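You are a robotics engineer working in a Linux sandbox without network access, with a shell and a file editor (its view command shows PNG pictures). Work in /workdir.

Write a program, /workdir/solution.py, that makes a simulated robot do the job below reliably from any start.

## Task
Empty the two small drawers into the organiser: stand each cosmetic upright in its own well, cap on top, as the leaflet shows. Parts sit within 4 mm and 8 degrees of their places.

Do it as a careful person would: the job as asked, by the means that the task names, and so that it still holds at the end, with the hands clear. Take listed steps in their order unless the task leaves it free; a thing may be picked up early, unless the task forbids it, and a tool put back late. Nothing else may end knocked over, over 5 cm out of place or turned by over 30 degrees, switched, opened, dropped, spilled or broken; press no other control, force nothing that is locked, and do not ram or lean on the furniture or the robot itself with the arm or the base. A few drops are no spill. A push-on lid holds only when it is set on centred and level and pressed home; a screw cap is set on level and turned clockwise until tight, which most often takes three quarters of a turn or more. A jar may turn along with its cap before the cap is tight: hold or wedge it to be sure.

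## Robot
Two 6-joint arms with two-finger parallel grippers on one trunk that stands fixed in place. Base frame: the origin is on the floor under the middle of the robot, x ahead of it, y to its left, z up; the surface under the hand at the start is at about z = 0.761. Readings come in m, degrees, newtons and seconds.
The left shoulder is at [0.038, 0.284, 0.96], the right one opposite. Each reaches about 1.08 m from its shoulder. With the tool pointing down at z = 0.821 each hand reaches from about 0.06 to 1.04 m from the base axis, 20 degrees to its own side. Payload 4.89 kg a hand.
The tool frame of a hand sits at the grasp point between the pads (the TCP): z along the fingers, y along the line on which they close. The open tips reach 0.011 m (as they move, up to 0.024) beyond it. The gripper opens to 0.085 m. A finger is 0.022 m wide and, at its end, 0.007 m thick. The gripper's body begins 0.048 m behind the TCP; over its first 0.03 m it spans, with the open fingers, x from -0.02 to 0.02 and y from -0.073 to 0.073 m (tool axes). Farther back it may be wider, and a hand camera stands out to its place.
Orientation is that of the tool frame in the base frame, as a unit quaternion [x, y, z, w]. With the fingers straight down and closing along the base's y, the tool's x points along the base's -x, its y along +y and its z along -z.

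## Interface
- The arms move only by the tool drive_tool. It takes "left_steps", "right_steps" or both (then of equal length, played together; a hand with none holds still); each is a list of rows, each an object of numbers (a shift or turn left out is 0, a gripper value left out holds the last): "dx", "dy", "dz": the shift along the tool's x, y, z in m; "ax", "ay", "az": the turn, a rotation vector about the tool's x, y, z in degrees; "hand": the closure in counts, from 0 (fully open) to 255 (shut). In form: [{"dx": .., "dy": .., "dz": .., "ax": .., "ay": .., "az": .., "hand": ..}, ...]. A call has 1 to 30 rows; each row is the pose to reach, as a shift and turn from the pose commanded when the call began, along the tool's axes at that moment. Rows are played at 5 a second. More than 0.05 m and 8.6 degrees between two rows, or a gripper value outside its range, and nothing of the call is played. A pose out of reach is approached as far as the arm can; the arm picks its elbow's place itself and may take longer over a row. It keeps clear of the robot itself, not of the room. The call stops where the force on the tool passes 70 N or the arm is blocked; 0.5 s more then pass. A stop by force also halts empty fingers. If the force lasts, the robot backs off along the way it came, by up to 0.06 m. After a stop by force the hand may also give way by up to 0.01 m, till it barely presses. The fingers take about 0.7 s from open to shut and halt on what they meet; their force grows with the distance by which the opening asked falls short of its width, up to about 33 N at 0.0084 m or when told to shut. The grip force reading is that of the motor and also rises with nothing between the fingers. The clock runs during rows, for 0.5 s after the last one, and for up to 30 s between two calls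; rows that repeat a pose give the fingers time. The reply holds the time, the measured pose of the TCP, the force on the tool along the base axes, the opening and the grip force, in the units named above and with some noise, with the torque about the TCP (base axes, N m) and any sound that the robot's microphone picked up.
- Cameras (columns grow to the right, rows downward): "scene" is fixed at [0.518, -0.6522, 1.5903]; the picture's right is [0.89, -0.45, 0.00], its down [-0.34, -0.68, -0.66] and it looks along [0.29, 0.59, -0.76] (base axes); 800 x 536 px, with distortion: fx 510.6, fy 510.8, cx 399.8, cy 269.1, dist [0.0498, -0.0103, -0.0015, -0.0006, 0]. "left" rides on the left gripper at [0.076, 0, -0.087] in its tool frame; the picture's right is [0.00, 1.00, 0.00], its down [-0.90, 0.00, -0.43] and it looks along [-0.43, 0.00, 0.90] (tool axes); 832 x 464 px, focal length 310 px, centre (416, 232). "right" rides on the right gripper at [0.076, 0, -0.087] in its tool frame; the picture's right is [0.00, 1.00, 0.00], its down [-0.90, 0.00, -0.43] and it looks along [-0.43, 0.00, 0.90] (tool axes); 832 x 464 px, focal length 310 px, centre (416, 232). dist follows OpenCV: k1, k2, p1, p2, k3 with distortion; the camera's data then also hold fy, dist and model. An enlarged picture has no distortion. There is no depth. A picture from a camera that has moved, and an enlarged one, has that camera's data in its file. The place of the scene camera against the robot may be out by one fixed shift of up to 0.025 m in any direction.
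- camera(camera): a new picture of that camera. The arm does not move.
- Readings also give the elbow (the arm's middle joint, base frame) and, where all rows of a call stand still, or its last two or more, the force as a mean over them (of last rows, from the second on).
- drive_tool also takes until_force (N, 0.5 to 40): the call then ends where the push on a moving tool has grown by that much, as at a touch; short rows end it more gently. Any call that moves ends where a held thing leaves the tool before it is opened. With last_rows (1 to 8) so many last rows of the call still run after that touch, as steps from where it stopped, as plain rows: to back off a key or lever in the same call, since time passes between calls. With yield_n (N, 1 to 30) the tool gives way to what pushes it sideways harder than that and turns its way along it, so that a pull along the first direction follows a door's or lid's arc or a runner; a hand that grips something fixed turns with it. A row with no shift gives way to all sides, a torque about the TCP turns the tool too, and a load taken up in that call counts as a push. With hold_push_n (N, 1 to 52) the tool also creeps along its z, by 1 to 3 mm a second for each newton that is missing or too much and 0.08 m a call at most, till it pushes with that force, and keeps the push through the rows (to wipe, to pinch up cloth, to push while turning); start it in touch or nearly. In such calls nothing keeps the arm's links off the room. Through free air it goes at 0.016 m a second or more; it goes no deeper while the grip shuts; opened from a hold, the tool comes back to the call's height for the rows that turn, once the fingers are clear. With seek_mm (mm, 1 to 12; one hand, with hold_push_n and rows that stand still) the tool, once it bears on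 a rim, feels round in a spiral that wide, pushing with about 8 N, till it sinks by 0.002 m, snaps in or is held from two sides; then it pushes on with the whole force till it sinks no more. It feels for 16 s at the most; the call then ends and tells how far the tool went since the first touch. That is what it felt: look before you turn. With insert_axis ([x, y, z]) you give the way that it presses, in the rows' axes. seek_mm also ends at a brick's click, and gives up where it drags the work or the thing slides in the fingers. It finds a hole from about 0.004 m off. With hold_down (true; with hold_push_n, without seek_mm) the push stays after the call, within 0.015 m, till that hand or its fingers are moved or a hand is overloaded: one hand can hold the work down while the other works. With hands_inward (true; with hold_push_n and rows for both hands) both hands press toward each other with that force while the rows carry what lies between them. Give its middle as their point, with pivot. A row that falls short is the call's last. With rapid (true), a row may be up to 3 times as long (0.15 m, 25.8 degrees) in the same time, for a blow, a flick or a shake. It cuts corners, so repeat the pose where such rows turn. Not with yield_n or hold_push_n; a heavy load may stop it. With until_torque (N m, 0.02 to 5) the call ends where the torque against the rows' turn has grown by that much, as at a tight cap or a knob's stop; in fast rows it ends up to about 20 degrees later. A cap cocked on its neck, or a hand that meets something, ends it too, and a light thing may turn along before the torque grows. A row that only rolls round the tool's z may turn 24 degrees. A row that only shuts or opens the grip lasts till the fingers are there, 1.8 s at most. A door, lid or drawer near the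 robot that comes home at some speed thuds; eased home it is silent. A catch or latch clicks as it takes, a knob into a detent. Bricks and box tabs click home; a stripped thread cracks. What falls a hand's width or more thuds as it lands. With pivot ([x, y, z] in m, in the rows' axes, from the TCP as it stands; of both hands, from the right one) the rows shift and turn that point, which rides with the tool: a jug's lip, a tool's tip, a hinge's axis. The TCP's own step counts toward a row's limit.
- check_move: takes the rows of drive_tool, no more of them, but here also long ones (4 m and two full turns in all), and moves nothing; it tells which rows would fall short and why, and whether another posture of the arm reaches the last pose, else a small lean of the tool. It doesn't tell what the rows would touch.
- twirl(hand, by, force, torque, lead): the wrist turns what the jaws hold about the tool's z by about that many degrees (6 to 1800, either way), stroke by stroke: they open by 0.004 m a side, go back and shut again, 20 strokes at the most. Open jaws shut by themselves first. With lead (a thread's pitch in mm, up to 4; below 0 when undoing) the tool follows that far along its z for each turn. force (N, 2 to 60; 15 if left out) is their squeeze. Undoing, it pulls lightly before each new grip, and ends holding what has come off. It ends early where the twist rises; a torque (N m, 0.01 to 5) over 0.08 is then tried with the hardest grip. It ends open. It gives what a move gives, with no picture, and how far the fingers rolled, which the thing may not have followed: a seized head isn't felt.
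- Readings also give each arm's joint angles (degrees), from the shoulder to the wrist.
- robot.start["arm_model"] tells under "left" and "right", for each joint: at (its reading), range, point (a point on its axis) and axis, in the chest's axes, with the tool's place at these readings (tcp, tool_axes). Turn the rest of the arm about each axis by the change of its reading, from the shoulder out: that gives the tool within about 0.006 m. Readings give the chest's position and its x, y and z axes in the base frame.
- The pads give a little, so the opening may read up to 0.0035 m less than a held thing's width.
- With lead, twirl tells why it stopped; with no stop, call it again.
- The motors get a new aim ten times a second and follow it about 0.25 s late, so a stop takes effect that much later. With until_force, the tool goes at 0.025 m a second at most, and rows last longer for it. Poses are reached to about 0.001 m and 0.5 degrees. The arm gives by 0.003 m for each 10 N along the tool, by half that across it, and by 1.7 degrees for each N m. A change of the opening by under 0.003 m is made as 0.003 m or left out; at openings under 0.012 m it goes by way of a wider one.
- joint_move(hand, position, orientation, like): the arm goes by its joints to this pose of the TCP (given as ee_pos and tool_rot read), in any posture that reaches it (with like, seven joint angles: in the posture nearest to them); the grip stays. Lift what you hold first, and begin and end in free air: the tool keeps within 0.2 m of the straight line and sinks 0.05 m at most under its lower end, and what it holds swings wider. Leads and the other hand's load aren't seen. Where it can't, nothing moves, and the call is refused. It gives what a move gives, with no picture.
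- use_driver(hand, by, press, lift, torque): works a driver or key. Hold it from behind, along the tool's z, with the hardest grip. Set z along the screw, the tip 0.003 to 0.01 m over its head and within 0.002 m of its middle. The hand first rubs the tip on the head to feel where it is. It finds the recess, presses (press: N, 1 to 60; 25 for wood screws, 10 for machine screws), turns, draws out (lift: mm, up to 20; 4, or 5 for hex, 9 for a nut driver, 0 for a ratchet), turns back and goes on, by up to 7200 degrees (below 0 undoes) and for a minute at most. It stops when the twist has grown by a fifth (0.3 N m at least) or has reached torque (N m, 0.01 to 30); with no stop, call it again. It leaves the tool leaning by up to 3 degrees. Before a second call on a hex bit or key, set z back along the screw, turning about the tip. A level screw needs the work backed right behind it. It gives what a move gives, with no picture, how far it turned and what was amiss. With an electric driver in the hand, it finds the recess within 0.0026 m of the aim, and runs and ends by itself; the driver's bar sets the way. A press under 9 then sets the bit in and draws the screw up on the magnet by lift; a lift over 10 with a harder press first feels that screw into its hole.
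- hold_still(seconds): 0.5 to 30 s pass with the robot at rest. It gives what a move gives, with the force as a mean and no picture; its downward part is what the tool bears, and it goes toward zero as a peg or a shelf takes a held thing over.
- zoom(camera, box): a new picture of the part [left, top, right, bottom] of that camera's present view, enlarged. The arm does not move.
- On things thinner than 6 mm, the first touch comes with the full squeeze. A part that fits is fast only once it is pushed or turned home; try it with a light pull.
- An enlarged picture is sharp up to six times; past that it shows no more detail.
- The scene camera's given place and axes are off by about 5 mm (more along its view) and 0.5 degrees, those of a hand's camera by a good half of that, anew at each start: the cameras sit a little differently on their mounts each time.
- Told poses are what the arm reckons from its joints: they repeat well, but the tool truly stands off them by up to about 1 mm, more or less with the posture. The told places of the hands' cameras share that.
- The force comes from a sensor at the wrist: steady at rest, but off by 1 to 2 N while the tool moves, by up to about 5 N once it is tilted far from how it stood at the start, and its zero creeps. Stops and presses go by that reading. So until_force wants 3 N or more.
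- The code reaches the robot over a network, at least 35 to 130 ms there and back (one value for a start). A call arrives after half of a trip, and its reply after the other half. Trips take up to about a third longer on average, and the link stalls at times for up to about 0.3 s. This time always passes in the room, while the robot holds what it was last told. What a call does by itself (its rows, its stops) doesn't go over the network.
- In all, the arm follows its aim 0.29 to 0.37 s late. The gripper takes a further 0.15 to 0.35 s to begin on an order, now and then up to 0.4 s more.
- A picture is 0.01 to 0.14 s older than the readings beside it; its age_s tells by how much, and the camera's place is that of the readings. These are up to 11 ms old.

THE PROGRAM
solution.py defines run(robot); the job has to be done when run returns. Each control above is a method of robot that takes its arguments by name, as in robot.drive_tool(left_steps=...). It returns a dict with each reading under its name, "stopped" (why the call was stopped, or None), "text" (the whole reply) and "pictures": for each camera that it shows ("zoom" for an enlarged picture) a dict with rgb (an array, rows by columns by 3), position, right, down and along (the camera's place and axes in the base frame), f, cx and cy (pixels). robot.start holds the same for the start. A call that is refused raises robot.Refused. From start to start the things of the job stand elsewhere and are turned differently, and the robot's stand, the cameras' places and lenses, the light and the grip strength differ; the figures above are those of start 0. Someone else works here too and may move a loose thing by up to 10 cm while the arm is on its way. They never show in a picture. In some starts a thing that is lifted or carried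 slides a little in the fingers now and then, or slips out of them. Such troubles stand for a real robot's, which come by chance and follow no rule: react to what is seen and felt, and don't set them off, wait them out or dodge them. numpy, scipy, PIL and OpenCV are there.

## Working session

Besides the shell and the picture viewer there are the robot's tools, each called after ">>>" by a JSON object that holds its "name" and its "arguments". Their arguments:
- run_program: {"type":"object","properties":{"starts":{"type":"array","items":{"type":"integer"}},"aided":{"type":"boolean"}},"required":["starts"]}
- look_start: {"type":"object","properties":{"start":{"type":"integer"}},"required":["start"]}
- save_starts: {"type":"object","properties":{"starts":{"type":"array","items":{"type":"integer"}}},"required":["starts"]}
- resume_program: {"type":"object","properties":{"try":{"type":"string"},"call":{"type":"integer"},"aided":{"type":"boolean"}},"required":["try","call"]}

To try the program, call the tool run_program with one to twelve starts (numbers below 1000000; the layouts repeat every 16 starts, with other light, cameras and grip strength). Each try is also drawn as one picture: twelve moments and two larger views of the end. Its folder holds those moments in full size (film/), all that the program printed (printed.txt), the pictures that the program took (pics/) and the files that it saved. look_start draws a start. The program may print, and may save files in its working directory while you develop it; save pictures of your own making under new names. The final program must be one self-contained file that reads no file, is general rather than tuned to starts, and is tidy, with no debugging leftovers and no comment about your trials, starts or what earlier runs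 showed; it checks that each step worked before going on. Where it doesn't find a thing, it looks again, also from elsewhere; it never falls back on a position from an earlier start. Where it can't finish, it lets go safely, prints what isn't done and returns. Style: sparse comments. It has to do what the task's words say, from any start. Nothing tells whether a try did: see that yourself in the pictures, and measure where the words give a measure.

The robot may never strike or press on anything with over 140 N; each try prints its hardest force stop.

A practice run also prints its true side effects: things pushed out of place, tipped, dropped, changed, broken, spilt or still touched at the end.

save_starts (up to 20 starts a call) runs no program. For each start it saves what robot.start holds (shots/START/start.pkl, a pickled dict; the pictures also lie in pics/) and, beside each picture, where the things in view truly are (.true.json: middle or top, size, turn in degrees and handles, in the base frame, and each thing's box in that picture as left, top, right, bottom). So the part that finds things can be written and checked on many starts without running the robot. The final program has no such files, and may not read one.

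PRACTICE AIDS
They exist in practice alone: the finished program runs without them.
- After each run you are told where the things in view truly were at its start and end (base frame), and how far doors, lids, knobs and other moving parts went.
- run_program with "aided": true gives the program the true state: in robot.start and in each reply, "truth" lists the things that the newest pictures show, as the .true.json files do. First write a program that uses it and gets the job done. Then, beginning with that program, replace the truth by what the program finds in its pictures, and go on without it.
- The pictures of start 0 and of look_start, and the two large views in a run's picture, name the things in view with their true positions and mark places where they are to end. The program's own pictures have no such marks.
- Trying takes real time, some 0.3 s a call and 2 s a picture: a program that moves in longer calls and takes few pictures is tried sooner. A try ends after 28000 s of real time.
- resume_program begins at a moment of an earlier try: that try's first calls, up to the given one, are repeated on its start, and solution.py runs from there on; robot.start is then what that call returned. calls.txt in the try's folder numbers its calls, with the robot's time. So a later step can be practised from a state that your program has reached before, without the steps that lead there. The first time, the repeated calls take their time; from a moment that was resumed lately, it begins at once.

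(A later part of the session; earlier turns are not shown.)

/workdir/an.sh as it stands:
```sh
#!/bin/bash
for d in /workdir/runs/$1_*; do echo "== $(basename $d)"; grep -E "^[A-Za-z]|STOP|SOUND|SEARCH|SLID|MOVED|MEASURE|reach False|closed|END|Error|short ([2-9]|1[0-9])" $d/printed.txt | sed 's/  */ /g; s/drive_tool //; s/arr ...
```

>>> {"name": "run_program", "arguments": {"starts": [32,34,40,42,43,44,45,46,47,36], "aided": true}}

```text
start 32: the program ran to its end; ended at 546 s after 325 calls; force stops 0; side effects: none; picture: runs/013_start32/film.png
truly, at the start (base frame, m): cosmetics organiser middle [0.877, -0.115, 0.788], turned -90.0 degrees; banana lip balm middle [0.743, -0.387, 0.774], turned -86.0 degrees; blueberry lip balm middle [0.74, 0.229, 0.774], turned -92.0 degrees; melon lip balm middle [0.737, 0.082, 0.774], turned -84.0 degrees; brick lipstick middle [0.745, -0.315, 0.774], turned -96.0 degrees; lilac nail varnish middle [0.882, -0.462, 0.804], turned -120.0 degrees; mint nail varnish middle [0.83, 0.165, 0.804], turned 99.0 degrees; apricot nail varnish middle [0.747, -0.463, 0.804], turned -70.0 degrees; musk oil roller middle [0.742, 0.153, 0.776], turned -88.0 degrees; lime roll-on middle [0.883, -0.387, 0.81], turned -120.0 degrees; lotus cologne middle [0.867, -0.313, 0.774], turned -88.0 degrees; vetiver cologne middle [0.865, 0.082, 0.774], turned -92.0 degrees; night cream jar middle [0.905, 0.257, 0.787], turned 57.0 degrees; small drawer middle [0.793, 0.156, 0.783], turned -89.0 degrees; grey work board middle [0.799, -0.116, 0.757], turned -90.0 degrees; small drawer middle [0.797, -0.388, 0.783], turned -90.0 degrees
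truly, at the end (base frame, m): cosmetics organiser middle [0.877, -0.115, 0.788], turned -90.0 degrees; banana lip balm middle [0.823, -0.034, 0.803], turned -86.0 degrees; blueberry lip balm middle [0.823, -0.089, 0.803], turned -106.0 degrees; melon lip balm middle [0.823, -0.143, 0.803], turned -116.0 degrees; brick lipstick middle [0.823, -0.197, 0.798], turned -79.0 degrees; lilac nail varnish middle [0.877, -0.034, 0.819], turned -110.0 degrees; mint nail varnish middle [0.876, -0.089, 0.819], turned 78.0 degrees; apricot nail varnish middle [0.877, -0.142, 0.819], turned -44.0 degrees; musk oil roller middle [0.877, -0.197, 0.813], turned -108.0 degrees; lime roll-on middle [0.931, -0.033, 0.84], turned -60.0 degrees; lotus cologne middle [0.931, -0.088, 0.844], turned -90.0 degrees; vetiver cologne middle [0.931, -0.142, 0.844], turned -89.0 degrees; night cream jar middle [0.932, -0.195, 0.817], turned 12.0 degrees; small drawer middle [0.797, -0.388, 0.783], turned -90.0 degrees; small drawer middle [0.793, 0.156, 0.783], turned -89.0 degrees; face wash tube cap middle [0.879, -0.569, 0.786], turned 88.0 degrees
truly, parts that move: upper vanity chest drawer slides from 0 (shut) to 150 (open) mm: 0 at the start, 0 to 0 on the way, 0 at the end; lower vanity chest drawer slides from 0 (shut) to 150 (open) mm: 0 at the start, 0 to 0 on the way, 0 at the end

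start 34: the program ran to its end; ended at 639 s after 346 calls; force stops 0; side effects: none; picture: runs/013_start34/film.png
truly, at the start (base frame, m): cosmetics organiser middle [0.901, -0.146, 0.798], turned -90.0 degrees; banana lip balm middle [0.763, -0.415, 0.784], turned -86.0 degrees; blueberry lip balm middle [0.77, 0.201, 0.784], turned -93.0 degrees; melon lip balm middle [0.764, 0.054, 0.784], turned -85.0 degrees; brick lipstick middle [0.766, -0.343, 0.784], turned -96.0 degrees; lilac nail varnish middle [0.9, -0.493, 0.814], turned -120.0 degrees; mint nail varnish middle [1.058, 0.019, 0.775], turned -59.0 degrees; apricot nail varnish middle [0.765, -0.492, 0.814], turned -70.0 degrees; musk oil roller middle [0.77, 0.125, 0.786], turned -89.0 degrees; lime roll-on middle [0.903, -0.418, 0.82], turned -120.0 degrees; lotus cologne middle [0.887, -0.343, 0.784], turned -88.0 degrees; vetiver cologne middle [0.893, 0.051, 0.784], turned -92.0 degrees; night cream jar middle [0.921, 0.17, 0.797], turned -7.0 degrees; small drawer middle [0.817, -0.417, 0.793], turned -90.0 degrees; grey work board middle [0.823, -0.145, 0.767], turned -90.0 degrees; small drawer middle [0.821, 0.127, 0.793], turned -90.0 degrees
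truly, at the end (base frame, m): cosmetics organiser middle [0.901, -0.146, 0.798], turned -90.0 degrees; banana lip balm middle [0.848, -0.064, 0.813], turned -87.0 degrees; blueberry lip balm middle [0.847, -0.118, 0.813], turned -49.0 degrees; melon lip balm middle [0.847, -0.173, 0.813], turned -87.0 degrees; brick lipstick middle [0.847, -0.226, 0.808], turned -79.0 degrees; lilac nail varnish middle [0.902, -0.065, 0.829], turned -100.0 degrees; mint nail varnish middle [0.902, -0.119, 0.829], turned -136.0 degrees; apricot nail varnish middle [0.901, -0.172, 0.829], turned -42.0 degrees; musk oil roller middle [0.901, -0.226, 0.823], turned -78.0 degrees; lime roll-on middle [0.956, -0.066, 0.85], turned -62.0 degrees; lotus cologne middle [0.956, -0.119, 0.855], turned -91.0 degrees; vetiver cologne middle [0.956, -0.173, 0.855], turned -91.0 degrees; night cream jar middle [0.954, -0.227, 0.827], turned -52.0 degrees; small drawer middle [0.821, 0.127, 0.793], turned -90.0 degrees; small drawer middle [0.817, -0.417, 0.793], turned -90.0 degrees; grey work board middle [0.823, -0.145, 0.767], turned -90.0 degrees
truly, parts that move: upper vanity chest drawer slides from 0 (shut) to 150 (open) mm: 0 at the start, 0 to 0 on the way, 0 at the end; lower vanity chest drawer slides from 0 (shut) to 150 (open) mm: 0 at the start, 0 to 0 on the way, 0 at the end

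start 40: the program ran to its end; ended at 649 s after 375 calls; force stops 0; side effects: none; picture: runs/013_start40/film.png
truly, at the start (base frame, m): cosmetics organiser middle [0.891, -0.216, 0.797], turned -93.0 degrees; banana lip balm middle [0.743, -0.479, 0.783], turned -89.0 degrees; blueberry lip balm middle [0.773, 0.135, 0.783], turned -96.0 degrees; melon lip balm middle [0.762, -0.011, 0.783], turned -88.0 degrees; brick lipstick middle [0.749, -0.408, 0.783], turned -99.0 degrees; lilac nail varnish middle [0.877, -0.562, 0.813], turned -123.0 degrees; mint nail varnish middle [0.981, 0.044, 0.808], turned -146.0 degrees; apricot nail varnish middle [0.742, -0.556, 0.813], turned -73.0 degrees; musk oil roller middle [0.771, 0.06, 0.784], turned -92.0 degrees; lime roll-on middle [0.883, -0.488, 0.819], turned -123.0 degrees; lotus cologne middle [0.87, -0.412, 0.783], turned -91.0 degrees; vetiver cologne middle [0.89, -0.019, 0.783], turned -95.0 degrees; night cream jar middle [0.881, 0.087, 0.796], turned -130.0 degrees; small drawer middle [0.797, -0.484, 0.792], turned -93.0 degrees; small drawer middle [0.822, 0.06, 0.792], turned -93.0 degrees; grey work board middle [0.813, -0.212, 0.766], turned -93.0 degrees
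truly, at the end (base frame, m): cosmetics organiser middle [0.891, -0.216, 0.797], turned -93.0 degrees; banana lip balm middle [0.84, -0.132, 0.812], turned -104.0 degrees; blueberry lip balm middle [0.839, -0.186, 0.812], turned -67.0 degrees; melon lip balm middle [0.835, -0.24, 0.812], turned -104.0 degrees; brick lipstick middle [0.833, -0.294, 0.807], turned -81.0 degrees; lilac nail varnish middle [0.894, -0.135, 0.828], turned -104.0 degrees; mint nail varnish middle [0.892, -0.188, 0.828], turned -166.0 degrees; apricot nail varnish middle [0.889, -0.243, 0.828], turned -46.0 degrees; musk oil roller middle [0.887, -0.297, 0.822], turned -81.0 degrees; lime roll-on middle [0.948, -0.136, 0.849], turned -54.0 degrees; lotus cologne middle [0.945, -0.19, 0.853], turned -92.0 degrees; vetiver cologne middle [0.944, -0.244, 0.853], turned -93.0 degrees; night cream jar middle [0.942, -0.298, 0.826], turned -167.0 degrees; small drawer middle [0.797, -0.484, 0.792], turned -93.0 degrees; small drawer middle [0.822, 0.06, 0.792], turned -93.0 degrees; face wash tube cap middle [0.869, -0.669, 0.795], turned 85.0 degrees
truly, parts that move: upper vanity chest drawer slides from 0 (shut) to 150 (open) mm: 0 at the start, 0 to 0 on the way, 0 at the end; lower vanity chest drawer slides from 0 (shut) to 150 (open) mm: 0 at the start, 0 to 0 on the way, 0 at the end

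start 42: the program ran to its end; ended at 623 s after 351 calls; force stops 0; side effects: none; picture: runs/013_start42/film.png
truly, at the start (base frame, m): cosmetics organiser middle [0.892, -0.206, 0.799], turned -94.0 degrees; banana lip balm middle [0.738, -0.467, 0.785], turned -90.0 degrees; blueberry lip balm middle [0.781, 0.147, 0.785], turned -97.0 degrees; melon lip balm middle [0.767, 0.001, 0.785], turned -89.0 degrees; brick lipstick middle [0.746, -0.396, 0.785], turned -100.0 degrees; lilac nail varnish middle [0.871, -0.553, 0.815], turned -124.0 degrees; mint nail varnish middle [1.01, 0.006, 0.804], turned 85.0 degrees; apricot nail varnish middle [0.736, -0.544, 0.815], turned -74.0 degrees; musk oil roller middle [0.777, 0.072, 0.786], turned -93.0 degrees; lime roll-on middle [0.878, -0.478, 0.821], turned -124.0 degrees; lotus cologne middle [0.867, -0.402, 0.785], turned -92.0 degrees; vetiver cologne middle [0.895, -0.009, 0.785], turned -96.0 degrees; night cream jar middle [0.895, 0.072, 0.798], turned -165.0 degrees; small drawer middle [0.828, 0.071, 0.794], turned -94.0 degrees; small drawer middle [0.792, -0.472, 0.794], turned -94.0 degrees
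truly, at the end (base frame, m): cosmetics organiser middle [0.892, -0.206, 0.799], turned -94.0 degrees; banana lip balm middle [0.842, -0.122, 0.814], turned -90.0 degrees; blueberry lip balm middle [0.84, -0.176, 0.814], turned -67.0 degrees; melon lip balm middle [0.836, -0.229, 0.814], turned -90.0 degrees; brick lipstick middle [0.832, -0.283, 0.809], turned -82.0 degrees; lilac nail varnish middle [0.897, -0.125, 0.83], turned -113.0 degrees; mint nail varnish middle [0.893, -0.179, 0.83], turned 67.0 degrees; apricot nail varnish middle [0.891, -0.233, 0.83], turned -63.0 degrees; musk oil roller middle [0.887, -0.286, 0.824], turned -76.0 degrees; lime roll-on middle [0.952, -0.129, 0.851], turned -52.0 degrees; lotus cologne middle [0.947, -0.182, 0.855], turned -94.0 degrees; vetiver cologne middle [0.945, -0.236, 0.855], turned -94.0 degrees; night cream jar middle [0.94, -0.29, 0.828], turned 165.0 degrees; small drawer middle [0.792, -0.472, 0.794], turned -94.0 degrees; small drawer middle [0.828, 0.071, 0.794], turned -94.0 degrees; grey work board middle [0.814, -0.201, 0.768], turned -94.0 degrees
truly, parts that move: upper vanity chest drawer slides from 0 (shut) to 150 (open) mm: 0 at the start, 0 to 0 on the way, 0 at the end; lower vanity chest drawer slides from 0 (shut) to 150 (open) mm: 0 at the start, 0 to 0 on the way, 0 at the end

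start 43: the program ran to its end; ended at 520 s after 311 calls; force stops 0; side effects: none; picture: runs/013_start43/film.png
truly, at the start (base frame, m): cosmetics organiser middle [0.892, -0.066, 0.801], turned -94.0 degrees; banana lip balm middle [0.737, -0.327, 0.788], turned -90.0 degrees; blueberry lip balm middle [0.782, 0.287, 0.788], turned -97.0 degrees; melon lip balm middle [0.768, 0.141, 0.788], turned -89.0 degrees; brick lipstick middle [0.745, -0.256, 0.788], turned -100.0 degrees; lilac nail varnish middle [0.87, -0.413, 0.817], turned -124.0 degrees; mint nail varnish middle [0.942, 0.221, 0.817], turned -178.0 degrees; apricot nail varnish middle [0.735, -0.403, 0.817], turned -74.0 degrees; musk oil roller middle [0.778, 0.212, 0.789], turned -93.0 degrees; lime roll-on middle [0.877, -0.338, 0.824], turned -124.0 degrees; lotus cologne middle [0.866, -0.262, 0.787], turned -92.0 degrees; vetiver cologne middle [0.896, 0.131, 0.787], turned -96.0 degrees; night cream jar middle [0.876, 0.25, 0.801], turned 89.0 degrees; small drawer middle [0.829, 0.211, 0.796], turned -94.0 degrees; small drawer middle [0.791, -0.332, 0.796], turned -94.0 degrees; grey work board middle [0.814, -0.061, 0.77], turned -94.0 degrees
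truly, at the end (base frame, m): cosmetics organiser middle [0.892, -0.066, 0.801], turned -94.0 degrees; banana lip balm middle [0.844, 0.019, 0.817], turned -91.0 degrees; blueberry lip balm middle [0.841, -0.036, 0.817], turned -98.0 degrees; melon lip balm middle [0.836, -0.089, 0.817], turned -90.0 degrees; brick lipstick middle [0.833, -0.144, 0.812], turned -84.0 degrees; lilac nail varnish middle [0.897, 0.015, 0.832], turned -112.0 degrees; mint nail varnish middle [0.893, -0.039, 0.832], turned 164.0 degrees; apricot nail varnish middle [0.89, -0.093, 0.832], turned -56.0 degrees; musk oil roller middle [0.887, -0.147, 0.827], turned -82.0 degrees; lime roll-on middle [0.951, 0.011, 0.854], turned -46.0 degrees; lotus cologne middle [0.949, -0.044, 0.858], turned -94.0 degrees; vetiver cologne middle [0.944, -0.096, 0.858], turned -94.0 degrees; night cream jar middle [0.941, -0.151, 0.831], turned 70.0 degrees; small drawer middle [0.791, -0.332, 0.796], turned -94.0 degrees; small drawer middle [0.829, 0.211, 0.796], turned -94.0 degrees; face wash tube cap middle [0.859, -0.519, 0.799], turned 84.0 degrees
truly, parts that move: upper vanity chest drawer slides from 0 (shut) to 150 (open) mm: 0 at the start, 0 to 0 on the way, 0 at the end; lower vanity chest drawer slides from 0 (shut) to 150 (open) mm: 0 at the start, 0 to 0 on the way, 0 at the end

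start 44: the program ran to its end; ended at 530 s after 312 calls; force stops 0; side effects: none; picture: runs/013_start44/film.png
truly, at the start (base frame, m): cosmetics organiser middle [0.905, -0.058, 0.789], turned -86.0 degrees; banana lip balm middle [0.789, -0.337, 0.775], turned -82.0 degrees; blueberry lip balm middle [0.747, 0.277, 0.775], turned -89.0 degrees; melon lip balm middle [0.753, 0.13, 0.775], turned -81.0 degrees; brick lipstick middle [0.786, -0.266, 0.775], turned -92.0 degrees; lilac nail varnish middle [0.932, -0.404, 0.805], turned -116.0 degrees; mint nail varnish middle [0.874, 0.191, 0.805], turned -156.0 degrees; apricot nail varnish middle [0.797, -0.414, 0.805], turned -66.0 degrees; musk oil roller middle [0.753, 0.201, 0.777], turned -85.0 degrees; lime roll-on middle [0.928, -0.329, 0.811], turned -116.0 degrees; lotus cologne middle [0.907, -0.256, 0.775], turned -84.0 degrees; vetiver cologne middle [0.881, 0.138, 0.775], turned -88.0 degrees; night cream jar middle [0.912, 0.296, 0.788], turned -64.0 degrees; small drawer middle [0.843, -0.335, 0.784], turned -86.0 degrees; small drawer middle [0.804, 0.207, 0.784], turned -86.0 degrees; grey work board middle [0.827, -0.064, 0.758], turned -86.0 degrees
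truly, at the end (base frame, m): cosmetics organiser middle [0.905, -0.058, 0.789], turned -86.0 degrees; banana lip balm middle [0.846, 0.019, 0.804], turned -82.0 degrees; blueberry lip balm middle [0.85, -0.035, 0.804], turned -105.0 degrees; melon lip balm middle [0.853, -0.089, 0.804], turned -113.0 degrees; brick lipstick middle [0.856, -0.142, 0.799], turned -74.0 degrees; lilac nail varnish middle [0.9, 0.022, 0.82], turned -111.0 degrees; mint nail varnish middle [0.903, -0.031, 0.82], turned -180.0 degrees; apricot nail varnish middle [0.908, -0.085, 0.82], turned -44.0 degrees; musk oil roller middle [0.911, -0.14, 0.814], turned -105.0 degrees; lime roll-on middle [0.953, 0.026, 0.841], turned -130.0 degrees; lotus cologne middle [0.957, -0.027, 0.846], turned -86.0 degrees; vetiver cologne middle [0.962, -0.08, 0.846], turned -86.0 degrees; night cream jar middle [0.966, -0.135, 0.818], turned -120.0 degrees; small drawer middle [0.804, 0.207, 0.784], turned -86.0 degrees; small drawer middle [0.843, -0.335, 0.784], turned -86.0 degrees; grey work board middle [0.827, -0.064, 0.758], turned -86.0 degrees
truly, parts that move: upper vanity chest drawer slides from 0 (shut) to 150 (open) mm: 0 at the start, 0 to 0 on the way, 0 at the end; lower vanity chest drawer slides from 0 (shut) to 150 (open) mm: 0 at the start, 0 to 0 on the way, 0 at the end

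start 45: the program ran to its end; ended at 524 s after 314 calls; force stops 0; side effects: none; picture: runs/013_start45/film.png
truly, at the start (base frame, m): cosmetics organiser middle [0.902, -0.081, 0.799], turned -92.0 degrees; banana lip balm middle [0.758, -0.347, 0.785], turned -88.0 degrees; blueberry lip balm middle [0.779, 0.268, 0.785], turned -95.0 degrees; melon lip balm middle [0.771, 0.122, 0.785], turned -87.0 degrees; brick lipstick middle [0.763, -0.276, 0.785], turned -98.0 degrees; lilac nail varnish middle [0.893, -0.428, 0.815], turned -122.0 degrees; mint nail varnish middle [0.916, 0.16, 0.815], turned -12.0 degrees; apricot nail varnish middle [0.758, -0.424, 0.815], turned -72.0 degrees; musk oil roller middle [0.778, 0.193, 0.787], turned -91.0 degrees; lime roll-on middle [0.898, -0.353, 0.822], turned -122.0 degrees; lotus cologne middle [0.884, -0.278, 0.785], turned -90.0 degrees; vetiver cologne middle [0.899, 0.116, 0.785], turned -94.0 degrees; night cream jar middle [0.879, 0.259, 0.799], turned 54.0 degrees; small drawer middle [0.812, -0.351, 0.794], turned -92.0 degrees; small drawer middle [0.829, 0.193, 0.794], turned -92.0 degrees; grey work board middle [0.824, -0.079, 0.768], turned -92.0 degrees
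truly, at the end (base frame, m): cosmetics organiser middle [0.903, -0.081, 0.799], turned -92.0 degrees; banana lip balm middle [0.851, 0.002, 0.814], turned -88.0 degrees; blueberry lip balm middle [0.849, -0.052, 0.814], turned -96.0 degrees; melon lip balm middle [0.848, -0.106, 0.814], turned -88.0 degrees; brick lipstick middle [0.847, -0.161, 0.809], turned -81.0 degrees; lilac nail varnish middle [0.905, 0.0, 0.83], turned -121.0 degrees; mint nail varnish middle [0.903, -0.055, 0.83], turned -12.0 degrees; apricot nail varnish middle [0.902, -0.109, 0.83], turned -41.0 degrees; musk oil roller middle [0.901, -0.162, 0.824], turned -81.0 degrees; lime roll-on middle [0.96, -0.002, 0.852], turned -137.0 degrees; lotus cologne middle [0.958, -0.055, 0.856], turned -92.0 degrees; vetiver cologne middle [0.956, -0.111, 0.856], turned -93.0 degrees; night cream jar middle [0.954, -0.163, 0.829], turned 24.0 degrees; small drawer middle [0.829, 0.193, 0.794], turned -92.0 degrees; small drawer middle [0.812, -0.351, 0.794], turned -92.0 degrees; face wash tube cap middle [0.891, -0.539, 0.797], turned 86.0 degrees
truly, parts that move: upper vanity chest drawer slides from 0 (shut) to 150 (open) mm: 0 at the start, 0 to 0 on the way, 0 at the end; lower vanity chest drawer slides from 0 (shut) to 150 (open) mm: 0 at the start, 0 to 0 on the way, 0 at the end

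start 46: the program ran to its end; ended at 551 s after 332 calls; force stops 0; side effects: none; picture: runs/013_start46/film.png
truly, at the start (base frame, m): cosmetics organiser middle [0.895, -0.114, 0.792], turned -93.0 degrees; banana lip balm middle [0.746, -0.377, 0.779], turned -89.0 degrees; blueberry lip balm middle [0.779, 0.237, 0.779], turned -96.0 degrees; melon lip balm middle [0.768, 0.091, 0.779], turned -88.0 degrees; brick lipstick middle [0.752, -0.306, 0.778], turned -99.0 degrees; lilac nail varnish middle [0.88, -0.461, 0.808], turned -123.0 degrees; mint nail varnish middle [0.88, 0.144, 0.808], turned -154.0 degrees; apricot nail varnish middle [0.745, -0.454, 0.808], turned -73.0 degrees; musk oil roller middle [0.776, 0.162, 0.78], turned -92.0 degrees; lime roll-on middle [0.885, -0.386, 0.815], turned -123.0 degrees; lotus cologne middle [0.873, -0.31, 0.778], turned -91.0 degrees; vetiver cologne middle [0.896, 0.083, 0.778], turned -95.0 degrees; night cream jar middle [1.014, 0.189, 0.784], turned 0.0 degrees; small drawer middle [0.8, -0.382, 0.787], turned -93.0 degrees; small drawer middle [0.827, 0.162, 0.787], turned -93.0 degrees; grey work board middle [0.818, -0.11, 0.761], turned -93.0 degrees
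truly, at the end (base frame, m): cosmetics organiser middle [0.895, -0.114, 0.792], turned -93.0 degrees; banana lip balm middle [0.846, -0.031, 0.808], turned -89.0 degrees; blueberry lip balm middle [0.843, -0.085, 0.808], turned -96.0 degrees; melon lip balm middle [0.84, -0.138, 0.808], turned -89.0 degrees; brick lipstick middle [0.837, -0.192, 0.803], turned -82.0 degrees; lilac nail varnish middle [0.899, -0.033, 0.823], turned -111.0 degrees; mint nail varnish middle [0.897, -0.087, 0.823], turned -63.0 degrees; apricot nail varnish middle [0.894, -0.14, 0.823], turned -44.0 degrees; musk oil roller middle [0.892, -0.196, 0.818], turned -81.0 degrees; lime roll-on middle [0.953, -0.035, 0.845], turned -58.0 degrees; lotus cologne middle [0.951, -0.089, 0.849], turned -93.0 degrees; vetiver cologne middle [0.948, -0.143, 0.849], turned -94.0 degrees; night cream jar middle [0.946, -0.198, 0.822], turned -27.0 degrees; small drawer middle [0.827, 0.162, 0.787], turned -93.0 degrees; small drawer middle [0.8, -0.382, 0.787], turned -93.0 degrees; grey work board middle [0.818, -0.11, 0.761], turned -93.0 degrees
truly, parts that move: upper vanity chest drawer slides from 0 (shut) to 150 (open) mm: 0 at the start, 0 to 0 on the way, 0 at the end; lower vanity chest drawer slides from 0 (shut) to 150 (open) mm: 0 at the start, 0 to 0 on the way, 0 at the end

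start 47: the program ran to its end; ended at 565 s after 325 calls; force stops 0; side effects: none; picture: runs/013_start47/film.png
truly, at the start (base frame, m): cosmetics organiser middle [0.866, -0.178, 0.785], turned -92.0 degrees; banana lip balm middle [0.72, -0.443, 0.771], turned -88.0 degrees; blueberry lip balm middle [0.745, 0.172, 0.771], turned -95.0 degrees; melon lip balm middle [0.735, 0.026, 0.771], turned -87.0 degrees; brick lipstick middle [0.726, -0.372, 0.771], turned -98.0 degrees; lilac nail varnish middle [0.855, -0.525, 0.801], turned -122.0 degrees; mint nail varnish middle [0.869, 0.163, 0.801], turned -129.0 degrees; apricot nail varnish middle [0.72, -0.52, 0.801], turned -72.0 degrees; musk oil roller middle [0.743, 0.097, 0.773], turned -91.0 degrees; lime roll-on middle [0.86, -0.45, 0.807], turned -122.0 degrees; lotus cologne middle [0.847, -0.374, 0.771], turned -90.0 degrees; vetiver cologne middle [0.863, 0.019, 0.771], turned -94.0 degrees; night cream jar middle [0.981, 0.027, 0.773], turned -160.0 degrees; small drawer middle [0.774, -0.447, 0.78], turned -92.0 degrees; small drawer middle [0.794, 0.097, 0.78], turned -92.0 degrees; grey work board middle [0.788, -0.175, 0.754], turned -92.0 degrees
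truly, at the end (base frame, m): cosmetics organiser middle [0.866, -0.178, 0.785], turned -92.0 degrees; banana lip balm middle [0.815, -0.094, 0.8], turned -88.0 degrees; blueberry lip balm middle [0.813, -0.149, 0.8], turned -111.0 degrees; melon lip balm middle [0.811, -0.203, 0.8], turned -88.0 degrees; brick lipstick middle [0.809, -0.257, 0.795], turned -81.0 degrees; lilac nail varnish middle [0.869, -0.097, 0.816], turned -103.0 degrees; mint nail varnish middle [0.867, -0.15, 0.816], turned -149.0 degrees; apricot nail varnish middle [0.865, -0.205, 0.816], turned -33.0 degrees; musk oil roller middle [0.864, -0.259, 0.81], turned -96.0 degrees; lime roll-on middle [0.924, -0.1, 0.837], turned -48.0 degrees; lotus cologne middle [0.921, -0.152, 0.841], turned -92.0 degrees; vetiver cologne middle [0.919, -0.206, 0.841], turned -93.0 degrees; night cream jar middle [0.917, -0.261, 0.814], turned 179.0 degrees; small drawer middle [0.774, -0.447, 0.78], turned -92.0 degrees; small drawer middle [0.794, 0.097, 0.78], turned -92.0 degrees; face wash tube cap middle [0.861, -0.641, 0.783], turned 87.0 degrees
truly, parts that move: upper vanity chest drawer slides from 0 (shut) to 150 (open) mm: 0 at the start, 0 to 0 on the way, 0 at the end; lower vanity chest drawer slides from 0 (shut) to 150 (open) mm: 0 at the start, 0 to 0 on the way, 0 at the end

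start 36: the program ran to its end; ended at 563 s after 347 calls; force stops 0; side effects: none; picture: runs/013_start36/film.png
truly, at the start (base frame, m): cosmetics organiser middle [0.88, -0.067, 0.785], turned -89.0 degrees; banana lip balm middle [0.75, -0.34, 0.771], turned -85.0 degrees; blueberry lip balm middle [0.738, 0.275, 0.771], turned -92.0 degrees; melon lip balm middle [0.737, 0.129, 0.771], turned -84.0 degrees; brick lipstick middle [0.751, -0.269, 0.771], turned -95.0 degrees; lilac nail varnish middle [0.89, -0.414, 0.801], turned -119.0 degrees; mint nail varnish middle [0.891, 0.242, 0.801], turned -11.0 degrees; apricot nail varnish middle [0.755, -0.417, 0.801], turned -69.0 degrees; musk oil roller middle [0.74, 0.2, 0.773], turned -88.0 degrees; lime roll-on middle [0.89, -0.339, 0.807], turned -119.0 degrees; lotus cologne middle [0.873, -0.264, 0.771], turned -87.0 degrees; vetiver cologne middle [0.865, 0.13, 0.771], turned -91.0 degrees; night cream jar middle [0.966, 0.278, 0.778], turned 26.0 degrees; small drawer middle [0.791, 0.203, 0.78], turned -89.0 degrees
truly, at the end (base frame, m): cosmetics organiser middle [0.88, -0.067, 0.785], turned -89.0 degrees; banana lip balm middle [0.824, 0.013, 0.8], turned -85.0 degrees; blueberry lip balm middle [0.825, -0.041, 0.8], turned -107.0 degrees; melon lip balm middle [0.826, -0.095, 0.8], turned -114.0 degrees; brick lipstick middle [0.828, -0.149, 0.795], turned -77.0 degrees; lilac nail varnish middle [0.878, 0.014, 0.816], turned -115.0 degrees; mint nail varnish middle [0.879, -0.039, 0.816], turned -36.0 degrees; apricot nail varnish middle [0.881, -0.094, 0.816], turned -42.0 degrees; musk oil roller middle [0.882, -0.148, 0.81], turned -107.0 degrees; lime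 roll-on middle [0.932, 0.015, 0.837], turned -60.0 degrees; lotus cologne middle [0.934, -0.039, 0.842], turned -90.0 degrees; vetiver cologne middle [0.935, -0.092, 0.842], turned -88.0 degrees; night cream jar middle [0.936, -0.146, 0.815], turned -7.0 degrees; small drawer middle [0.791, 0.203, 0.78], turned -89.0 degrees; small drawer middle [0.804, -0.341, 0.78], turned -89.0 degrees; grey work board middle [0.802, -0.069, 0.754], turned -89.0 degrees
truly, parts that move: upper vanity chest drawer slides from 0 (shut) to 150 (open) mm: 0 at the start, 0 to 0 on the way, 0 at the end
```

```bash
cd /workdir && ./an.sh 013 2>&1 | head -150; wc -l src/*.py; df -h . | tail -1
```

```text
== 013_start32
[ 270.2] measure 14 slr m 0.58 SLID [ 4.45 -0.77 -0.6 ] [-0.33 -2.81 0.16] err [-0.95 0.49 -0.06] lean 2.5/2 w 31.9
[ 538.7] END real 836 cpu 83
== 013_start34
[ 415.5] measure 24 lr m 0.73 SLID [ 4.82 -0.51 1.63] [-0.73 -3.53 0.02] err [ 0.84 0.17 -0.01] lean 86.5/87 w 21.6
[ 628.5] END real 933 cpu 91
== 013_start36
[ 230.3] closed 22.1 for 32.0
vetiver cologne: the fingers did not close on it squarely
[ 234.0] SEARCH vetiver cologne [ -9.97 197.3 15.01]
[ 236.7] SEARCH done (([ -2.97, 258.58, 14. ]), ([ 1. , -0.04, 0. ]), 'err [-0.48 1.3 -0.36] lean 90.0/90')
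[ 554.8] END real 885 cpu 94
== 013_start40
[ 289.7] reach False
[ 524.7] measure 32 slr m 0.63 SLID [ 4.32 0.62 -1.15] [ 0.14 -4.22 -0.01] err [-0.47 0.8 0.55] lean 4.4/4 w 17.9
[ 638.8] END real 953 cpu 97
== 013_start42
[ 223.2] MOVED [-14.9 62.26 0.45] 13 vetiver cologne lr [0.59, 0.58, 0.48, 0.48, 0.39] err [ 0.42 -0.31 -0.45] lean 90.0/90
[ 223.2] reach False
[ 572.5] measure 37 lr m 0.59 SLID [ 4.56 -0.44 0.85] [-0.91 -2.08 -0.01] err [-0.08 -0.57 -0.03] lean 87.9/89 w 17.9
[ 615.4] END real 931 cpu 91
== 013_start43
[ 511.6] END real 796 cpu 81
== 013_start44
[ 520.5] END real 815 cpu 81
== 013_start45
[ 515.1] END real 802 cpu 85
== 013_start46
[ 271.6] STOP {} row 6 (left hand): the held thing left the tool; the comman
mint nail varnish: it has left the fingers
[ 273.8] SEARCH mint nail varnish [ -7.64 91.74 105.14]
[ 276.5] SEARCH done (([ 0.3 , 181.84, 31.97]), ([-0.31, -0.84, 0.44]), 'err [ 0.77 0.09 -0.04] lean 64.1/64')
[ 299.2] measure 18 slr m 0.59 SLID [ 3.75 -0.43 -2.1 ] [-0.05 -3.25 0.01] err [-0.57 -0.04 -0.06] lean 3.4/3 w 14.9
[ 542.2] END real 856 cpu 88
== 013_start47
[ 554.3] END real 854 cpu 85
   18 src/0_head.py
  171 src/1_geom.py
  132 src/2_items.py
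  163 src/3_arm.py
  180 src/4_view.py
  201 src/5_fixtures.py
  287 src/6_find.py
  267 src/7_cell.py
  168 src/8_plan.py
  183 src/9_job.py
 1770 total
/dev/vda        252G  3.8G   78G   5% /
```

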